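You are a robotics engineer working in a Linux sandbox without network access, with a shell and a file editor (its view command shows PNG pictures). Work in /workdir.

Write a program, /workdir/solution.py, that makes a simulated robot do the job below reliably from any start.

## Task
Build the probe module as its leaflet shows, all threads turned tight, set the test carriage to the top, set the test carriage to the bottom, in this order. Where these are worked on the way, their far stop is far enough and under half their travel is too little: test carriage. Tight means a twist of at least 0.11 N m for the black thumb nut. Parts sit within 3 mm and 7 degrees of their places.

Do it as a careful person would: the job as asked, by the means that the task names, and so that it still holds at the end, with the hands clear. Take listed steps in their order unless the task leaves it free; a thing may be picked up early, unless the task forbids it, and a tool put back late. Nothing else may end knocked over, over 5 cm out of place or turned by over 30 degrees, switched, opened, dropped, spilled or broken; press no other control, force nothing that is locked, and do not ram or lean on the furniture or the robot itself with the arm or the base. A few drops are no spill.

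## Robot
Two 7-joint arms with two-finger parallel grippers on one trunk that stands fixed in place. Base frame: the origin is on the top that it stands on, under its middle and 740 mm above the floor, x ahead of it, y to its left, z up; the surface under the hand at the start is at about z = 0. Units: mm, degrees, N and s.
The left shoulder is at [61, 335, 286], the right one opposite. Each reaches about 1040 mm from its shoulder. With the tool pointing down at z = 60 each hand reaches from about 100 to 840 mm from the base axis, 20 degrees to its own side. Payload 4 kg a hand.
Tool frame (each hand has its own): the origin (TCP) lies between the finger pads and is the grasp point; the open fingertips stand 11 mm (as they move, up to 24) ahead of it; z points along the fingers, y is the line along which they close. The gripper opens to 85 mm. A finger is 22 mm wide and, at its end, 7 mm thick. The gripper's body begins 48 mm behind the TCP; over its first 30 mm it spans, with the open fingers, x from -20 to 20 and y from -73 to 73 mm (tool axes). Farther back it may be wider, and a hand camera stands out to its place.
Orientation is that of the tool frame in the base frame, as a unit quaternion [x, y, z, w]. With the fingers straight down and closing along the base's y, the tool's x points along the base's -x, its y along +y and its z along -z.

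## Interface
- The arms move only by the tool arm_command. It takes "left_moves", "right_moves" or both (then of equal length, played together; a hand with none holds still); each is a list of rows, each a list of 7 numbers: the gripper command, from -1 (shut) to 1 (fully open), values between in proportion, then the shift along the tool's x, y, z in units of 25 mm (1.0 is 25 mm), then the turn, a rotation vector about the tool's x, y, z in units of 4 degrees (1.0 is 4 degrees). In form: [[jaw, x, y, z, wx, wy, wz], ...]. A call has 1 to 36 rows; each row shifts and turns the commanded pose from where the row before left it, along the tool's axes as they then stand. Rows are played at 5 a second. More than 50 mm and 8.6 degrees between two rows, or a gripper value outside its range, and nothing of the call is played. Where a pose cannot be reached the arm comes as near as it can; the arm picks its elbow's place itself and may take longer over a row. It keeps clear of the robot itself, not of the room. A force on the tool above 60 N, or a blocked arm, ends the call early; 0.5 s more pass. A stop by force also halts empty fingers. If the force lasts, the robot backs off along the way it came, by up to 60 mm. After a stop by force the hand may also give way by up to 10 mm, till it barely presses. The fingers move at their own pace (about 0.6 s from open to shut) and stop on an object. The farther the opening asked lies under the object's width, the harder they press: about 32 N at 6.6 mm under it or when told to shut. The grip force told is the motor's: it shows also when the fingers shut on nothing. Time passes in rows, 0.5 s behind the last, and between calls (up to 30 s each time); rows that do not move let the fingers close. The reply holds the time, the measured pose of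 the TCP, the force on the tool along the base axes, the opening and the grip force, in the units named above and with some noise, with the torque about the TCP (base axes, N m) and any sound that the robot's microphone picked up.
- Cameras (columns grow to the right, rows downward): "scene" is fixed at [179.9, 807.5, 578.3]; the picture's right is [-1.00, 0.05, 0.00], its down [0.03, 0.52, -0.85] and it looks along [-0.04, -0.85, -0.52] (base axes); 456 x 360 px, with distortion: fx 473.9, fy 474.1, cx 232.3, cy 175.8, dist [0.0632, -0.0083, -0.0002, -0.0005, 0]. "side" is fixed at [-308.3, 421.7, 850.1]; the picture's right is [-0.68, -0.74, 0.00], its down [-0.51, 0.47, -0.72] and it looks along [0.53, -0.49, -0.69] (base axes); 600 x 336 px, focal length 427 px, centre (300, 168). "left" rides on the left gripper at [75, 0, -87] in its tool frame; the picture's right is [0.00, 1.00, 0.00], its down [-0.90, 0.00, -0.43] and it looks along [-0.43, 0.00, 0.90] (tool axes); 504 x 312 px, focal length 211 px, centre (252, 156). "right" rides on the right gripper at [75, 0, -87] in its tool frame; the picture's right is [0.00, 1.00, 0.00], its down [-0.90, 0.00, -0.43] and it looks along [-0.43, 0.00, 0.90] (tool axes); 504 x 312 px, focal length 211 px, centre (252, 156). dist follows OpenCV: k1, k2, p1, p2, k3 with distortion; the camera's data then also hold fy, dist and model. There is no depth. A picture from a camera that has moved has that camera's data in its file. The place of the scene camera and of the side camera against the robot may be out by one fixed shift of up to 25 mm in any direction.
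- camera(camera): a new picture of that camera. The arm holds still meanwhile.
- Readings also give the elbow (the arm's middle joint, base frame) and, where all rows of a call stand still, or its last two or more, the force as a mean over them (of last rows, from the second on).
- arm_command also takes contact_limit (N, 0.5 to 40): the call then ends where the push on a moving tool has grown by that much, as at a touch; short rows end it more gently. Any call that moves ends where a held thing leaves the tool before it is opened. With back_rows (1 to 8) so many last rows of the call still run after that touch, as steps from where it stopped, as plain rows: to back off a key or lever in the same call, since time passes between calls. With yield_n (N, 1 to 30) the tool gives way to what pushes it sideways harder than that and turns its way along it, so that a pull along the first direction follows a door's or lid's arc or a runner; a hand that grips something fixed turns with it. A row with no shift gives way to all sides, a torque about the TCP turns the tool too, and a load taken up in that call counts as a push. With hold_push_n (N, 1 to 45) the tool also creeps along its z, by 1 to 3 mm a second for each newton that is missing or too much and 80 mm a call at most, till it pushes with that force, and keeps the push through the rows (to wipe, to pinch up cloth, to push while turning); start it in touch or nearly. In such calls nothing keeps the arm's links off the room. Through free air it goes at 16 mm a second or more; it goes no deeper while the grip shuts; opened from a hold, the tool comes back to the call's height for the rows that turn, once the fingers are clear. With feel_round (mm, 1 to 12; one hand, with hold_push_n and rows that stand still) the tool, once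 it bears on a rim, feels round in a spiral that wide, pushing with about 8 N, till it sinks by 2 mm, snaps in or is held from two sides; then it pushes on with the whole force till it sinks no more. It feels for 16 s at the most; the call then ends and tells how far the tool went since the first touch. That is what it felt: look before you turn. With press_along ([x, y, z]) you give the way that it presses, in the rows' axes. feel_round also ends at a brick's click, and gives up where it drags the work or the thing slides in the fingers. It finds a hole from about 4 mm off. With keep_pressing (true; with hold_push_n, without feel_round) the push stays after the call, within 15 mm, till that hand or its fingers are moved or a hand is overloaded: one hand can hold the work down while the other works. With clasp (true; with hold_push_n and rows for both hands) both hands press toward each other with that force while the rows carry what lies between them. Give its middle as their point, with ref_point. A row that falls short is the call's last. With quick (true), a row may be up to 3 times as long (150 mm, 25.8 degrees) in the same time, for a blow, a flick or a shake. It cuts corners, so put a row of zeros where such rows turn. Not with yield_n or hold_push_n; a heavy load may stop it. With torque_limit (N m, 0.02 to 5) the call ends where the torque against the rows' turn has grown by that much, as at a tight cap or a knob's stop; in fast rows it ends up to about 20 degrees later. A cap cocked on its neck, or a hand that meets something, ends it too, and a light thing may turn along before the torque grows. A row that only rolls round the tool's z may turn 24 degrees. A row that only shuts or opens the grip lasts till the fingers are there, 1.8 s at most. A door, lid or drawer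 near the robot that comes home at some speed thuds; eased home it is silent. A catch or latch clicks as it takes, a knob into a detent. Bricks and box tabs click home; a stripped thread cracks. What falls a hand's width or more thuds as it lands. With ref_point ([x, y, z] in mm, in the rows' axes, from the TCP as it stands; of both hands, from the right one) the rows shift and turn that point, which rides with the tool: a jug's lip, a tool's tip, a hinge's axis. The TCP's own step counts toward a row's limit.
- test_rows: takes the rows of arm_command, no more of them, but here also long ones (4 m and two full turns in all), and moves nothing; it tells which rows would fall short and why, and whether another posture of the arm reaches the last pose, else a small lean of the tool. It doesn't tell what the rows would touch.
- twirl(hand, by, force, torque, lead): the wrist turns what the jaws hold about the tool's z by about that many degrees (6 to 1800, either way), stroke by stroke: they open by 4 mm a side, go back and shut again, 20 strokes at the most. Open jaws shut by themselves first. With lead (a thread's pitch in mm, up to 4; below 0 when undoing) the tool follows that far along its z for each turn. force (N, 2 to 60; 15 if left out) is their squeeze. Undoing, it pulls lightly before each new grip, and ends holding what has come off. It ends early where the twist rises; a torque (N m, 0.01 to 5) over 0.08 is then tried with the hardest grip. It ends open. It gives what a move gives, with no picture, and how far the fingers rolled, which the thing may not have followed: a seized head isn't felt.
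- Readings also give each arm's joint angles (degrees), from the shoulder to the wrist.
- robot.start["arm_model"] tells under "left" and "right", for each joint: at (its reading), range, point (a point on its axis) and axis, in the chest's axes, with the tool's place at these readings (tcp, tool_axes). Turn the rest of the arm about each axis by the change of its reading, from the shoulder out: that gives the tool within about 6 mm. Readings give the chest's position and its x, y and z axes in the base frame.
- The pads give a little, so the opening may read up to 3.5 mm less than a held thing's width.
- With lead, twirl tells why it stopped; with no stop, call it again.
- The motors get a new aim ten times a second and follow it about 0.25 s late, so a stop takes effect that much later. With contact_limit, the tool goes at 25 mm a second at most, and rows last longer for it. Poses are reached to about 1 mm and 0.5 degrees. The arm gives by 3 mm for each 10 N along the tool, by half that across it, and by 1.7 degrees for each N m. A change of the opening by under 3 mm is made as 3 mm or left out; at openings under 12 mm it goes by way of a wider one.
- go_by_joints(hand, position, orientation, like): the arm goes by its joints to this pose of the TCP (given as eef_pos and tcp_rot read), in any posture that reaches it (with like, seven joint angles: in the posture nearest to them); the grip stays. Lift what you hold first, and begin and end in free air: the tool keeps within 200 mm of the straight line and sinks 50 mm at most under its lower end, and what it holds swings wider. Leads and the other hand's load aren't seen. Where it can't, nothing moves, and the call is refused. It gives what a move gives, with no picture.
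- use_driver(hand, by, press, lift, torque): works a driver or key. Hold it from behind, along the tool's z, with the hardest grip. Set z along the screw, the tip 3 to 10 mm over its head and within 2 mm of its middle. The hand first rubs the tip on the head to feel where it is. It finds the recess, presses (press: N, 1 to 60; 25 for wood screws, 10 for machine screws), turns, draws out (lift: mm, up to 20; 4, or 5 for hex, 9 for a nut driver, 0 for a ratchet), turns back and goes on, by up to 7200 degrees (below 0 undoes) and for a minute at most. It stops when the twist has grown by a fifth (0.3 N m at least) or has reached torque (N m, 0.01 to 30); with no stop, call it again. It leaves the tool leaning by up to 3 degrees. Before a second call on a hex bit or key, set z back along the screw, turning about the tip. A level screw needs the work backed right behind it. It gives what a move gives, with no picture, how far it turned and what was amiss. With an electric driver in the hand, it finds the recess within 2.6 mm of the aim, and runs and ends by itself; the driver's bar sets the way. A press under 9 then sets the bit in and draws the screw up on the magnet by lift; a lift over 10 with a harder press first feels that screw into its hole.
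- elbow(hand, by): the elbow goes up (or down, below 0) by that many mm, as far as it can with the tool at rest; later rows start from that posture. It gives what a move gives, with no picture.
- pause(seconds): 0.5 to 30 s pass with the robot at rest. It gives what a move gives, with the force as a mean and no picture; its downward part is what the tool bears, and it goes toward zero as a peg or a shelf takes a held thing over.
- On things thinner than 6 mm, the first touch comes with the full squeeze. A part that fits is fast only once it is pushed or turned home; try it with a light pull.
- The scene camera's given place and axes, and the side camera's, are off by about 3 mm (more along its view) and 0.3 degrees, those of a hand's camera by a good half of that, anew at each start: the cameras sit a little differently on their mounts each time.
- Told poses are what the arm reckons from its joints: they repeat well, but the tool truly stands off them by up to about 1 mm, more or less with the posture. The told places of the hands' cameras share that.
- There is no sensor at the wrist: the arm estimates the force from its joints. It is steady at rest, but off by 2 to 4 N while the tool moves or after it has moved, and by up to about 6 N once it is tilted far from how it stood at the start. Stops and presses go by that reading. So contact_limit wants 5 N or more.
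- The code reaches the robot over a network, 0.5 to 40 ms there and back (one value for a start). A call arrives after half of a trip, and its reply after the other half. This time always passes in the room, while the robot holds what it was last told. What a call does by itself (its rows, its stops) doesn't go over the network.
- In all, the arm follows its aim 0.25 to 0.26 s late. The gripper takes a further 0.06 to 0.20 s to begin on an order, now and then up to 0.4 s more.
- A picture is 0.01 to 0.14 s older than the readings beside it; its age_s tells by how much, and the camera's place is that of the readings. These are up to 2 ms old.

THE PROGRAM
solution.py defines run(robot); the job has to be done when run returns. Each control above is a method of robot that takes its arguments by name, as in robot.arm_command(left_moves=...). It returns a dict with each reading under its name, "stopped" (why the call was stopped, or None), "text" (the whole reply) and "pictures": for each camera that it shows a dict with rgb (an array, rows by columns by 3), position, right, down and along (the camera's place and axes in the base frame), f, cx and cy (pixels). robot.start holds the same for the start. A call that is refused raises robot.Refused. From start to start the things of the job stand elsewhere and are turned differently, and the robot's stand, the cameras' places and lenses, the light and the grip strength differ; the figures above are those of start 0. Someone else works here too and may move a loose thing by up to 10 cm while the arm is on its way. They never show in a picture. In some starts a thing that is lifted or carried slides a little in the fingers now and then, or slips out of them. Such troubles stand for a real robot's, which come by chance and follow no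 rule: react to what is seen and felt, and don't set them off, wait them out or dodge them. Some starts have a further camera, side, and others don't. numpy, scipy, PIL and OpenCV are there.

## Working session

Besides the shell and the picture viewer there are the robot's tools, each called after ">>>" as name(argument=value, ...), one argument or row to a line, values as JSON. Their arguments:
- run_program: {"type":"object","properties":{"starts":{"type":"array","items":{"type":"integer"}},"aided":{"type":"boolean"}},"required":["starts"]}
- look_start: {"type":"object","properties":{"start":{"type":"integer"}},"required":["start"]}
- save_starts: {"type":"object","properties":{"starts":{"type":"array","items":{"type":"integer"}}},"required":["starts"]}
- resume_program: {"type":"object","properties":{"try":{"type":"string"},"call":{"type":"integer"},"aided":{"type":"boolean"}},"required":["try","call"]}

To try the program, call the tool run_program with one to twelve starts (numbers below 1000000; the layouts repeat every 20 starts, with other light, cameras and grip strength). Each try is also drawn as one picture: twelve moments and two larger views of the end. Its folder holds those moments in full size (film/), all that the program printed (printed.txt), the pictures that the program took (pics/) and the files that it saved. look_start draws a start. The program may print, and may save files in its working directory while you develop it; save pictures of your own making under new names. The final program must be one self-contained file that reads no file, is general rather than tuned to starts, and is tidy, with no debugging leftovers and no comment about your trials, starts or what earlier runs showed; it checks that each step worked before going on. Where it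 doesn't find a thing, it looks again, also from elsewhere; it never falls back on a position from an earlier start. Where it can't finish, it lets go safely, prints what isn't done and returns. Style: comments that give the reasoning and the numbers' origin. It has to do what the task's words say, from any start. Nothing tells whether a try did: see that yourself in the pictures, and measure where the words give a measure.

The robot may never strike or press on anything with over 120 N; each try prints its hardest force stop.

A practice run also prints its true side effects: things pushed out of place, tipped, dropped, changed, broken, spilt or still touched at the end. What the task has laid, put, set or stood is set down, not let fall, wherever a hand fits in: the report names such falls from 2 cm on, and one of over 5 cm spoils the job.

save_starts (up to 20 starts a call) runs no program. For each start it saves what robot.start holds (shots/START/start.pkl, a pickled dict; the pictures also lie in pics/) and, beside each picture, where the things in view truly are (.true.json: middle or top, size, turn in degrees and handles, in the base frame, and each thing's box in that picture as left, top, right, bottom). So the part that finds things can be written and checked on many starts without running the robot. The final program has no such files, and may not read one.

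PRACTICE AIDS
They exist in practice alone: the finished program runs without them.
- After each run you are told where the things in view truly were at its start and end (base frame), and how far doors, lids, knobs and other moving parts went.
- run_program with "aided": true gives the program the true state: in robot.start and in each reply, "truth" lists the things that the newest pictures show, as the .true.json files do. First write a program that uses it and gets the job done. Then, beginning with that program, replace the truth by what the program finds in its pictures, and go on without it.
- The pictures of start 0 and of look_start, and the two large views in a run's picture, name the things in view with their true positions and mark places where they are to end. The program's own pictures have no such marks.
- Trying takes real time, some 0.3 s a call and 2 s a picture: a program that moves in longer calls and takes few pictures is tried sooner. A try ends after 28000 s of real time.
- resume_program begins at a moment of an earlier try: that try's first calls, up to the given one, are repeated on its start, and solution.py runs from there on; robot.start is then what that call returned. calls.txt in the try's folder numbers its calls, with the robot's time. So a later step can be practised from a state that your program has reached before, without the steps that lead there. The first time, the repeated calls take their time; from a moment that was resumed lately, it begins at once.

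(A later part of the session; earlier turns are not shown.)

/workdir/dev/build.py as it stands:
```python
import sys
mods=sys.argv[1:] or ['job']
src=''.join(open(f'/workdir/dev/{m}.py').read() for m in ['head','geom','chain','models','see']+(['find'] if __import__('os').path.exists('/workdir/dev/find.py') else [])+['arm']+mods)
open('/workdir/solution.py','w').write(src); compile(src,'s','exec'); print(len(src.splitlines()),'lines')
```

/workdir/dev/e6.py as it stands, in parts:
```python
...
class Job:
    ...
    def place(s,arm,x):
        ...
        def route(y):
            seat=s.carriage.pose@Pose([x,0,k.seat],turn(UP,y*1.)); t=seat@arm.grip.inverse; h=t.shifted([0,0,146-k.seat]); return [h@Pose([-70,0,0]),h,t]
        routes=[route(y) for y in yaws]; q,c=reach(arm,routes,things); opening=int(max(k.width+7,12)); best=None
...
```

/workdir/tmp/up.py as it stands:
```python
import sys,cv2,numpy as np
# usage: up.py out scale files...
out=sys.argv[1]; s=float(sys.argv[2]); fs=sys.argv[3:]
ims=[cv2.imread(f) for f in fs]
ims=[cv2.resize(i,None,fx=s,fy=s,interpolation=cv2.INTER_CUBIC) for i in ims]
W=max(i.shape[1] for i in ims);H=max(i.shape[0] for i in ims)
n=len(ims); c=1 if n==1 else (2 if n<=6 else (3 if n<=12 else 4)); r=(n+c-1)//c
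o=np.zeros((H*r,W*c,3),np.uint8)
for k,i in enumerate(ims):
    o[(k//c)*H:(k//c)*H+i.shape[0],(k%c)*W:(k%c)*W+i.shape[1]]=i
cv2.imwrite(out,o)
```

```bash
cd /workdir/dev; sed -i '/print("DBG"/d; s/return \[h@Pose(\[-70,0,0\]),h,t\]/return [h.shifted([(35 if x<10 else -30)-x,0,0]),h,t]/' e6.py; python build.py e6; cd ../tmp; export OMP_NUM_THREADS=1 OPENBLAS_NUM_THREADS=1; python fake.py 2>&1 | grep -E "PICK|PLACE|!!!|Error|line|Trouble|^[0-9]"
```

```text
864 lines
[   1.8] PICK guide bush right yaw 15 tilt 0 q [ 78.  35.  -0.  97.   0.  48. 117.] gap 13.0 cpu 0.1
[  18.9] PLACE yaw -4 q [ 55.  29.   0.  93.  -0.  59. 122.] gap 1.5
[  33.1] PICK plunger right yaw -30 tilt 0 q [65. 47. -0. 72.  0. 62. 85.] gap 30.0 cpu 0.1
[  43.9] PLACE yaw -6 q [ 55.  27.   0.  90.  -0.  63. 119.] gap 2.6
[  59.9] PICK spring right yaw -45 tilt 0 q [68. 54. -0. 57.  0. 69. 67.] gap 10.5 cpu 0.1
[  71.4] PLACE yaw -6 q [ 55.  29.   0.  93.  -0.  58. 120.] gap 6.2
[  86.8] PICK sensor board right yaw 23 tilt 0 q [ 56.  68.  -0.  27.   0.  85. 146.] gap 7.0 cpu 0.0
[ 100.9] PLACE yaw 0 q [ 55.  28.   0.  92.  -0.  60. 125.] gap 10.6
[ 116.8] PICK motor left yaw 1 tilt 0 q [ 69.  36.  -0.  95.   0.  49. 110.] gap 14.4 cpu 0.0
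[ 136.7] PLACE yaw 0 q [ 53.  14.   0. 116.  -0.  50. 127.] gap 6.1
[ 152.0] PICK encoder wheel left yaw 15 tilt 0 q [ 53.  40.  -0.  88.   0.  53. 112.] gap 3.5 cpu 0.1
[ 164.6] PLACE yaw 3 q [ 53.  15.   0. 117.  -0.  48. 125.] gap 3.9
[ 178.2] PICK spacer tube left yaw 0 tilt 0 q [ 72.  45.  -0.  76.   0.  59. 108.] gap 29.5 cpu 0.1
[ 189.4] PLACE yaw 1 q [ 53.  12.   0. 114.  -0.  54. 126.] gap 5.2
[ 206.8] PICK spacer tube left yaw -15 tilt 0 q [ 70.  29.  -0. 108.   0.  43. 125.] gap 27.2 cpu 0.1
[ 217.5] PLACE yaw -1 q [ 45.  17.   0. 107.  -0.  56. 136.] gap 8.0
[ 234.9] PICK cover left yaw 59 tilt 0 q [70. 50. -0. 65.  0. 65. 51.] gap 30.0 cpu 0.0
[ 247.8] PLACE yaw 0 q [ 45.  17.   0. 107.  -0.  56. 135.] gap 13.5
[ 269.0] PICK thumb nut left yaw 0 tilt 0 q [ 51.  37.  -0.  93.   0.  50. 129.] gap 3.9 cpu 0.1
[ 280.9] PLACE yaw -1 q [ 53.  15.   0. 117.  -0.  48. 128.] gap 3.3
6.577892303466797
```

>>> run_program(
  starts=[0],
)

```text
start 0: the program crashed; ended at 284 s after 226 calls; force stops 0; side effects: none; picture: runs/008_start0/film.png
truly, at the start (base frame, mm): brass guide bush middle [92.0, 116.0, 10.0], turned -79.0 degrees; red probe plunger middle [244.0, 233.0, 28.0], turned -174.0 degrees; blue coil spring middle [250.0, 306.0, 17.0], turned 58.0 degrees; green sensor board middle [382.0, 229.0, 20.0], turned -67.0 degrees; small square motor middle [163.0, -124.0, 21.0], turned 91.0 degrees; spacer tube middle [135.0, -43.0, 29.0], turned -44.0 degrees; spacer tube middle [163.0, -208.0, 29.0], turned 21.0 degrees; white module cover middle [230.0, -303.0, 30.0], turned 149.0 degrees; yellow encoder wheel middle [302.0, -105.0, 6.0], turned 110.0 degrees; black thumb nut middle [355.0, 86.0, 7.0], turned 80.0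 degrees; black thumb nut middle [300.0, -56.0, 7.0], turned -7.0 degrees; test carriage middle [365.0, 53.0, 63.0], slid to 0.0 (shut 0.0, open 150.0); probe module leaflet middle [584.0, -199.0, 133.0], turned -89.0 degrees; wooden parts holder middle [341.0, 212.0, 12.0], turned -67.0 degrees; purple motor driver middle [355.0, 355.0, 13.0], turned -90.0 degrees; yellow fuse module middle [285.0, 355.0, 14.0], turned -90.0 degrees
truly, at the end (base frame, mm): brass guide bush middle [271.0, 55.0, 55.0], turned -100.0 degrees; red probe plunger middle [271.0, 55.0, 59.0], turned -151.0 degrees; blue coil spring middle [271.0, 56.0, 92.0], turned 98.0 degrees; green sensor board middle [297.0, 54.0, 75.0], turned -90.0 degrees; small square motor middle [316.0, 55.0, 76.0], turned 90.0 degrees; spacer tube middle [246.0, 55.0, 84.0], turned -45.0 degrees; spacer tube middle [344.0, 55.0, 84.0], turned 23.0 degrees; white module cover middle [190.0, -350.0, 30.0], turned 147.0 degrees; yellow encoder wheel middle [315.0, 55.0, 95.0], turned 103.0 degrees; black thumb nut middle [355.0, 86.0, 7.0], turned 80.0 degrees; black thumb nut middle [300.0, -56.0, 7.0], turned -7.0 degrees; test carriage middle [365.0, 53.0, 63.0], slid to -0.0 (shut 0.0, open 150.0); probe module leaflet middle [584.0, -199.0, 133.0], turned -89.0 degrees
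truly, parts that move: test carriage slides from 0 (shut) to 150 (open) mm: 0 at the start, 0 to 0 on the way, -0 at the end
.   0.   0.03] 28.8
[ 245.9]   single [-1.  -0.8 -0. ] -0.0 0.95
[ 245.9]   single [-1.21 -0.22 -0.  ] 0.0 0.68
[ 245.9]   both [-0.87 -0.25 -0.53] 0.75
[ 247.0] near [-0.23  0.45 -0.84]
[ 248.7] down None [0.07 0.65 0.66] [ 0.8 -0.5 -0.3]
[ 250.0] shut None 14.4 31.5 [-0.33 -0.45  0.76] [ 1.7 -0.6 -1.8]
[ 252.7]   in hand [-0.66  0.42  0.  ] -0.0 0.65 [-1.16  0.4  -0.2 ] -0.7 0.63 w 14.4
[ 252.7] PLACE yaw -1 q [ 45.  17.   0. 106.   0.  57. 136.] gap 7.3
[ 257.7]   in hand [-0.52  0.38 -0.  ] 0.0 0.49 [ 0.79  0.36 -2.66] -0.7 0.46 w 14.4
[ 257.7]   in hand [-0.53  0.28 -0.  ] -0.0 0.3 [-2.17  0.32  1.69] -0.3 0.37 w 14.4
[ 257.7]   stand single [-0.76 -0.42 -0.  ] -0.01 0.76
[ 257.7]   stand single [-0.55 -0.24  0.  ] -0.06 0.74
[ 257.7]   stand both [-0.7  -0.33  0.1 ] -0.07 0.75
[ 258.8] over [ 0.02 -0.38 81.97]
[ 265.1] insert None [-0.28 -0.08  0.07] [-0.3 -0.9  6.4] 
[ 266.6] press None [-0.28 -0.28  0.07] [0.  0.5 6.9] 14.4 
[ 267.6] ease [-0.28 -0.28  0.07] [ 0.6 -0.1  1.6]
[ 268.7] open [-0.28 -0.28  0.07] [0.6 0.4 1.3] 21.6
[ 271.1]   seated [-1.3   0.18  0.37] 0.69
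[ 271.1] PICK cover left yaw 59 tilt 0 q [70. 50. -0. 65.  0. 65. 51.] gap 30.0 cpu 0.0
[ 275.6] there [-0.35 -0.3  -0.4 ]
[ 277.3] settled [ 0.45 -0.   -0.1 ] 70.5
[ 278.5]   single [ 1.67 -4.11 -0.  ] 0.19 -0.01
[ 278.5]   single [-1.31  3.02  0.  ] -0.22 0.0
[ 278.5]   both [-1.32  3.01 -0.  ] -0.01
[ 279.6] near [-0.08 -0.41  1.11]
[ 280.9] down stopped in row 4 (left hand): the force on the tool changed by as much as was asked; the commanded pose now lies on the row's line, as far along as the tool got [ 0.22  0.09 18.61] [-2.8  1.1  2.4]
[ 282.4] shut None 0.0 22.0 [ 0.12 -1.71 26.41] [-1.2  0.4  8.5]
Traceback (most recent call last):
  File "solution.py", line 864, in run
    arm=j.pick(part); j.place(arm,x)
  File "solution.py", line 822, in pick
    if g.tilt>175: arm.slide(arm.pose.shifted([0,0,25]),pace=(8,8)); arm.slide(h.shifted([0,0,30]))
                   ~~~~~~~~~^^^^^^^^^^^^^^^^^^^^^^^^^^^^^^^^^^^^^^^
  File "solution.py", line 646, in slide
    raise Trouble(f"the {self.name} arm was stopped: {stopped}")
<run_path>.Trouble: the left arm was stopped: stopped in row 4 (left hand): the held thing left the tool; the commanded pose is now the measured one
```

```bash
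cd /workdir/runs/008_start0; ls; cut -c1-190 printed.txt | grep -v -E "^(left|right|chest|time)" | head -150
```

```text
calls.txt
film
film.png
pics
printed.txt
solution.py
[   2.1] PICK guide bush right yaw 15 tilt 0 q [ 78.  35.  -0.  97.   0.  48. 117.] gap 13.0 cpu 0.1
[   9.5] there [-0.61  0.38 -0.08]
[  11.2] settled [-0.31  0.38 -0.08] 35.1
[  12.3]   single [ 0.27  0.31 -0.  ] -0.0 0.96
[  12.3]   single [-0.39  0.33  0.  ] 0.0 0.89
[  12.3]   both [ 0.22  0.38 -0.76] 0.91
[  13.4] near [ 0.38 -0.78 -0.62]
[  15.3] down None [0.28 0.82 0.48] [1.7 0.1 1.5]
[  16.4] shut None 21.9 31.8 [0.38 0.82 0.48] [1.7 0.2 1.5]
[  19.1]   in hand [-0.22  0.52 -0.  ] -0.0 0.67 [-0.46  0.41 -0.12] -2.0 0.71 w 21.9
[  19.1] PLACE yaw -3 q [ 55.  29.   0.  92.   0.  59. 122.] gap 1.9
[  23.6]   in hand [-0.66  0.34 -0.  ] 0.0 0.54 [-0.15  0.45 -0.46] 1.1 0.57 w 21.9
[  23.6]   in hand [-0.13  0.33 -0.  ] -0.0 0.58 [ 0.14  0.23 -1.09] -2.0 0.62 w 21.9
[  23.6]   stand single [-0.04  0.36  0.  ] -0.21 0.74
[  23.6]   stand single [-0.08 -0.23 -0.  ] -0.18 0.71
[  23.6]   stand both [-0.09  0.18  0.2 ] -0.17 0.72
[  24.9] over [ 0.26 -0.24 15.04]
[  26.9] insert stopped in row 7 (right hand): the force on the tool changed by as much as was asked; the commanded pose now lies on the row's line, as far along as the tool got [ 0.76  0.36
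stopped in row 7 (right hand): the force on the tool changed by as much as was asked; the commanded pose now lies on the row's line, as far along as the tool got
[  31.8] feel stopped in row 3 (right hand): it sank and bears again, or is held from two sides; the commanded pose is now the measured one [-0.14 -1.34 -0.36] [0.1 0.2 1.5] time: 31.8
the right tool went since the first touch: [-1.1, -1.7, -10.4]
stopped in row 3 (right hand): it sank and bears again, or is held from two sides; the commanded pose is now the measured one
[  33.3] press None [-0.14 -1.24 -0.36] [-1.5 -3.4 14. ] 21.6 time: 33.3
[  34.3] ease [-0.24 -1.24 -0.36] [-0.5 -1.7  8. ]
[  35.8] open [-0.24 -1.34 -0.46] [0.  0.  0.7] 27.6
[  38.4]   seated [-2.12  0.22  4.86] 0.77
[  38.4] PICK plunger right yaw -30 tilt 0 q [65. 47. -0. 72.  0. 62. 85.] gap 30.0 cpu 0.1
[  40.8] there [ 0.28 -0.1  -0.41]
[  42.1] settled [ 0.18 -0.2  -0.01] 31.5
[  43.2]   single [ 0.65  0.9  -0.  ] 0.0 0.94
[  43.2]   single [ 0.17  0.85 -0.  ] 0.0 0.69
[  43.2]   both [ 0.6   0.8  -0.85] 0.76
[  44.3] near [ 0.1   0.29 -0.05]
[  46.0] down None [-0.   -0.4  -0.55] [1.7 0.1 0.1]
[  47.3] shut None 17.7 31.3 [ 0.6  -0.2   0.35] [ 1.2  0.  -0.5]
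[  50.0]   in hand [-0.05 -0.41  0.  ] -0.0 0.49 [-2.75 -0.53  3.63] -0.7 0.57 w 17.7
[  50.0] PLACE yaw -6 q [ 55.  27.   0.  90.   0.  63. 119.] gap 2.1
[  55.1]   in hand [-0.05 -0.36  0.  ] -0.0 0.34 [-2.14 -0.41  2.39] -0.6 0.39 w 17.7
[  55.1]   in hand [-0.08 -0.28  0.  ] -0.0 0.33 [-1.39 -0.34  3.45] 1.0 0.37 w 17.7
[  55.1]   stand single [-0.19  0.36  0.  ] -0.17 0.71
[  55.1]   stand single [-0.29  0.12 -0.  ] -0.15 0.71
[  55.1]   stand both [-0.21  0.28 -0.03] -0.17 0.71
[  56.5] over [ 0.05  0.72 39.48]
[  60.7] insert stopped in row 18 (right hand): the force on the tool changed by as much as was asked; the commanded pose now lies on the row's line, as far along as the tool got [ 0.25 -0.5
stopped in row 18 (right hand): the force on the tool changed by as much as was asked; the commanded pose now lies on the row's line, as far along as the tool got
[  62.2] press None [ 0.25 -0.38  1.78] [ 1.1 -0.1  5.1] 17.7 
[  63.1] ease [ 0.25 -0.38  1.78] [1.2 0.  4.9]
[  64.2] open [ 0.25 -0.08  0.58] [1.  0.9 2.5] 24.3
[  66.7]   seated [-0.12 -0.05  1.5 ] 0.73
[  66.7] PICK spring right yaw -45 tilt 0 q [68. 54. -0. 57.  0. 69. 67.] gap 10.5 cpu 0.1
[  69.7] there [0.  0.5 0.2]
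[  70.9] settled [ 0.2 -0.   0.2] 24.3
[  72.0]   single [-0.01  1.04 -0.  ] 0.0 0.91
[  72.0]   single [0.3  0.29 0.  ] -0.0 0.72
[  72.0]   both [-0.19  0.82 -0.4 ] 0.77
[  73.2] near [ 0.19 -0.02  0.9 ]
[  75.0] down None [ 0.39  0.38 -0.2 ] [ 0.3 -0.9  2.2]
[  76.3] shut None 12.0 32.4 [ 0.39  0.38 -0.2 ] [ 0.3 -1.   2.1]
[  78.9]   in hand [-0.8  -0.04  0.  ] -0.0 0.46 [-3.42  0.4   2.84] -0.7 0.51 w 12.0
[  78.9] PLACE yaw -6 q [ 55.  29.   0.  93.  -0.  59. 120.] gap 5.6
[  84.9]   in hand [-1.87  0.24 -0.  ] 0.0 0.37 [-0.43  0.18 -2.26] -0.3 0.39 w 12.0
[  84.9]   in hand [-0.82 -0.    0.  ] -0.0 0.39 [-3.17  0.23  2.75] -0.7 0.41 w 12.0
[  84.9]   stand single [0.07 0.2  0.  ] -0.18 0.74
[  84.9]   stand single [-0.08  0.06  0.  ] -0.2 0.72
[  84.9]   stand both [0.03 0.16 0.05] -0.18 0.74
[  86.2] over [ 0.51 -0.27 16.14]
[  89.1] insert None [-0.19 -0.07  0.34] [0.  0.3 5.9] 
[  90.7] press None [-0.19  0.03  0.34] [0.3 0.8 4.2] 12.0 
[  91.6] ease [-0.19 -0.07  0.34] [0.6 1.2 1.8]
[  92.7] open [-0.09  0.03 -0.76] [0.7 1.3 1.2] 19.2
[  95.1]   seated [ 1.24  1.14 -2.9 ] 0.52
[  95.1] PICK sensor board right yaw 23 tilt 0 q [ 56.  68.  -0.  27.   0.  85. 146.] gap 7.0 cpu 0.0
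[  99.9] there [-0.04 -0.05 -0.17]
[ 101.4] settled [-0.04  0.05 -0.07] 50.1
[ 102.6]   single [-0.   -0.88 -0.  ] -0.16 0.68
[ 102.6]   single [-0.44 -1.17 -0.  ] -0.84 0.65
[ 102.6]   both [ 0.04 -0.95 -1.  ] 0.66
[ 103.7] near [ 0.86 -0.65 -1.07]
[ 105.4] down None [-0.34  0.65  0.33] [0.7 0.1 4.5]
[ 107.0] shut None 36.0 32.1 [-0.34  0.65  0.43] [0.7 0.1 4.5]
[ 109.6]   in hand [-0.49  0.58  0.  ] -0.0 0.61 [-1.23  0.67  0.96] -0.1 0.6 w 36.0
[ 109.6] PLACE yaw 0 q [ 55.  28.   0.  92.  -0.  60. 125.] gap 10.9
[ 115.2]   in hand [-0.62  0.59 -0.  ] 0.0 0.53 [-0.9   0.54  0.53] 0.3 0.53 w 36.0
[ 115.2]   in hand [-0.66  0.61  0.  ] -0.0 0.54 [-0.49  0.58 -0.32] -0.2 0.53 w 36.0
[ 115.2]   stand single [-0.16  0.16 -0.  ] -0.18 0.76
[ 115.2]   stand single [ 0.  0. -0.] -0.18 0.78
[ 115.2]   stand both [-0.05  0.1  -0.17] -0.21 0.77
[ 116.5] over [ 0.02 -0.23 13.87]
[ 118.4] insert stopped in row 7 (right hand): the force on the tool changed by as much as was asked; the commanded pose now lies on the row's line, as far along as the tool got [-0.08  1.37
stopped in row 7 (right hand): the force on the tool changed by as much as was asked; the commanded pose now lies on the row's line, as far along as the tool got
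[ 125.5] feel stopped in row 3 (right hand): it sank and bears again, or is held from two sides; the commanded pose is now the measured one [ 0.92 -2.33  0.37] [ 0.1 -1.   1.4] time: 125.5
the right tool went since the first touch: [0.8, -3.6, -9.0]
stopped in row 3 (right hand): it sank and bears again, or is held from two sides; the commanded pose is now the measured one
[ 127.1] press None [ 1.02 -1.83  0.27] [-2.4 -4.3 15.3] 36.0 
[ 128.0] ease [ 0.92 -1.83  0.37] [-1.  -2.2  7.3]
[ 129.7] open [ 0.92 -1.93  0.27] [-0.5 -0.5  0.3] 42.9
[ 132.1]   seated [ 2.82 -0.84 -1.66] 0.68
[ 132.1] PICK motor left yaw 1 tilt 0 q [ 69.  36.  -0.  95.   0.  49. 110.] gap 14.4 cpu 0.0
[ 141.8] there [ 0.21  0.48 -0.43]
[ 143.3] settled [ 0.11  0.38 -0.33] 40.8
[ 144.4]   single [-0.71 -0.48  0.  ] 0.41 0.71
[ 144.4]   single [-0.52 -0.25 -0.  ] 1.04 0.59
[ 144.4]   both [-0.71 -0.41  0.48] 0.62
[ 145.5] near [-0.29 -0.49 -0.51]
[ 147.4] down None [ 0.31  0.31 -0.51] [ 0.  -0.1 -0.9]
[ 148.6] shut None 27.9 32.0 [ 0.31  0.31 -0.41] [-0.1 -0.5  0. ]
[ 151.2]   in hand [-0.32  0.25 -0.  ] 0.0 0.66 [ 0.29  0.25 -0.04] 1.6 0.69 w 27.9
[ 151.2] PLACE yaw 0 q [ 53.  14.   0. 116.   0.  50. 127.] gap 5.5
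[ 156.6]   in hand [-0.32  0.22 -0.  ] 0.0 0.65 [ 0.41  0.22 -0.22] 1.9 0.69 w 27.9
[ 156.6]   in hand [-0.33  0.13 -0.  ] 0.0 0.62 [ 0.39  0.14 -0.39] 1.2 0.66 w 27.9
[ 156.6]   stand single [-0.59 -0.4   0.  ] -0.02 0.71
[ 156.6]   stand single [-0.68 -0.35  0.  ] -0.0 0.82
[ 156.6]   stand both [-0.71 -0.37  0.18] -0.01 0.78
[ 157.9] over [-0.51  0.17 11.69]
[ 160.7] insert None [ 0.19 -0.43  1.49] [-1.3  0.9  6.4] 
[ 162.2] press None [ 0.19 -0.43  1.49] [-2.2  1.8 11. ] 27.9 
[ 163.1] ease [-0.01 -0.33  1.49] [-1.7  1.4  3.5]
[ 164.2] open [ 0.29 -0.53 -0.21] [ 1.  -1.1  1.1] 34.5
[ 166.8]   seated [-1.97 -0.59  4.43] 0.56
[ 166.8] PICK encoder wheel left yaw 15 tilt 0 q [ 53.  40.  -0.  88.   0.  53. 112.] gap 3.5 cpu 0.1
[ 170.2] there [ 0.39  0.18 -0.6 ]
[ 171.4] settled [ 0.09 -0.32  0.3 ] 34.5
[ 172.7]   single [-0.33 -0.08  0.  ] 0.0 0.83
[ 172.7]   single [-0.18  0.17 -0.  ] 0.0 0.81
[ 172.7]   both [-0.32  0.04  0.3 ] 0.82
[ 173.9] near [0.42 0.36 0.2 ]
[ 175.8] down None [ 0.32 -0.04 -0.7 ] [-0.3 -2.   0.6]
[ 177.0] shut None 20.7 31.3 [-0.38  0.06 -0.4 ] [-1.4 -2.1  0.3]
[ 179.6]   in hand [-0.75 -0.02  0.  ] -0.0 0.68 [-2.08 -0.17  2.04] 3.5 0.72 w 20.7
[ 179.6] PLACE yaw 2 q [ 53.  15.   0. 117.  -0.  48. 125.] gap 3.2
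[ 183.9]   in hand [-0.74  0.01  0.  ] -0.0 0.56 [-1.57 -0.05  1.17] -0.5 0.57 w 20.7
[ 183.9]   in hand [-1.13 -0.02 -0.  ] -0.0 0.53 [-0.85 -0.04 -0.19] 3.0 0.58 w 20.7
[ 183.9]   stand single [-0.52 -0.22  0.  ] -0.03 0.67
[ 183.9]   stand single [-0.84 -0.33 -0.  ] 0.03 0.79
[ 183.9]   stand both [-0.84 -0.28  0.05] -0.01 0.74
[ 185.3] over [-0.26 -0.21 16.45]
[ 187.8] insert stopped in row 10 (left hand): the force on the tool changed by as much as was asked; the commanded pose now lies on the row's line, as far along as the tool got [-0.26 -0.61
stopped in row 10 (left hand): the force on the tool changed by as much as was asked; the commanded pose now lies on the row's line, as far along as the tool got
[ 205.0] feel None [-0.36 -1.31  4.15] [1.5 1.1 6.3] time: 205.0
the left tool went since the first touch: [-0.5, -0.7, -0.1]
[ 206.5] press None [-0.36 -1.21  3.85] [ 1.   3.5 12.1] 20.4 
[ 207.4] ease [-0.56 -1.31  4.25] [2.4 3.9 5.8]
[ 209.0] open [-0.56 -1.31  4.25] [ 0.   0.4 -0.6] 27.6
[ 211.2]   seated [-1.25 -0.95  4.34] 0.77
[ 211.2] PICK spacer tube left yaw 0 tilt 0 q [ 72.  45.  -0.  76.   0.  59. 108.] gap 29.5 cpu 0.1
[ 213.8] there [-0.1   0.   -0.37]
[ 214.9] settled [ 0.2   0.3  -0.17] 27.6
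[ 216.0]   single [-0.95  0.24 -0.  ] 0.0 0.92
[ 216.0]   single [-1.24  0.21 -0.  ] 0.0 0.64
[ 216.0]   both [-0.96  0.21 -0.55] 0.71
```

View /workdir/runs/008_start0/film.png

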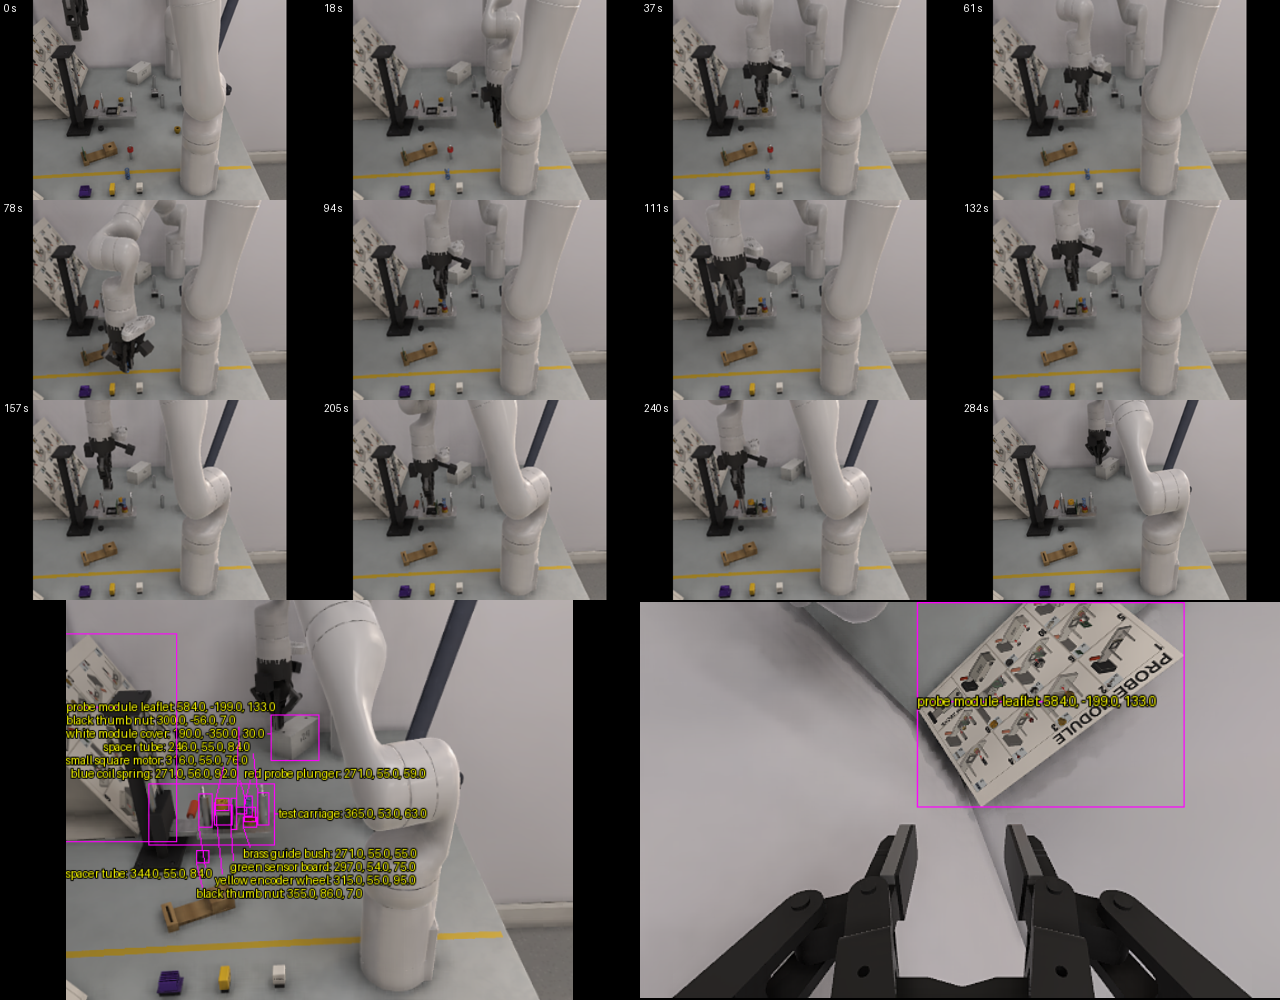

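```bash
cd /workdir/runs/008_start0; awk 'NR>=160 && NR<=172' calls.txt | cut -c1-160; tail -14 calls.txt | cut -c1-140; cd ../../tmp; python up.py a.png 2 ../runs/002_start0/pics/{011,013,020,022}_right.png
```

```text
160 187.9 s camera
161 205.0 s arm_command
162 206.5 s arm_command
163 207.4 s arm_command
164 209.0 s arm_command
165 210.3 s arm_command
166 211.2 s arm_command
167 211.2 s camera
168 213.8 s go_by_joints
169 214.9 s arm_command
170 214.9 s camera
171 216.0 s arm_command
172 216.1 s camera
213 267.6 s arm_command
214 268.7 s arm_command
215 270.1 s arm_command
216 271.1 s arm_command
217 271.1 s camera
218 275.6 s go_by_joints
219 277.3 s arm_command
220 277.4 s camera
221 278.5 s arm_command
222 278.5 s camera
223 279.6 s arm_command
224 280.9 s arm_command
225 282.4 s arm_command
226 283.5 s arm_command
```

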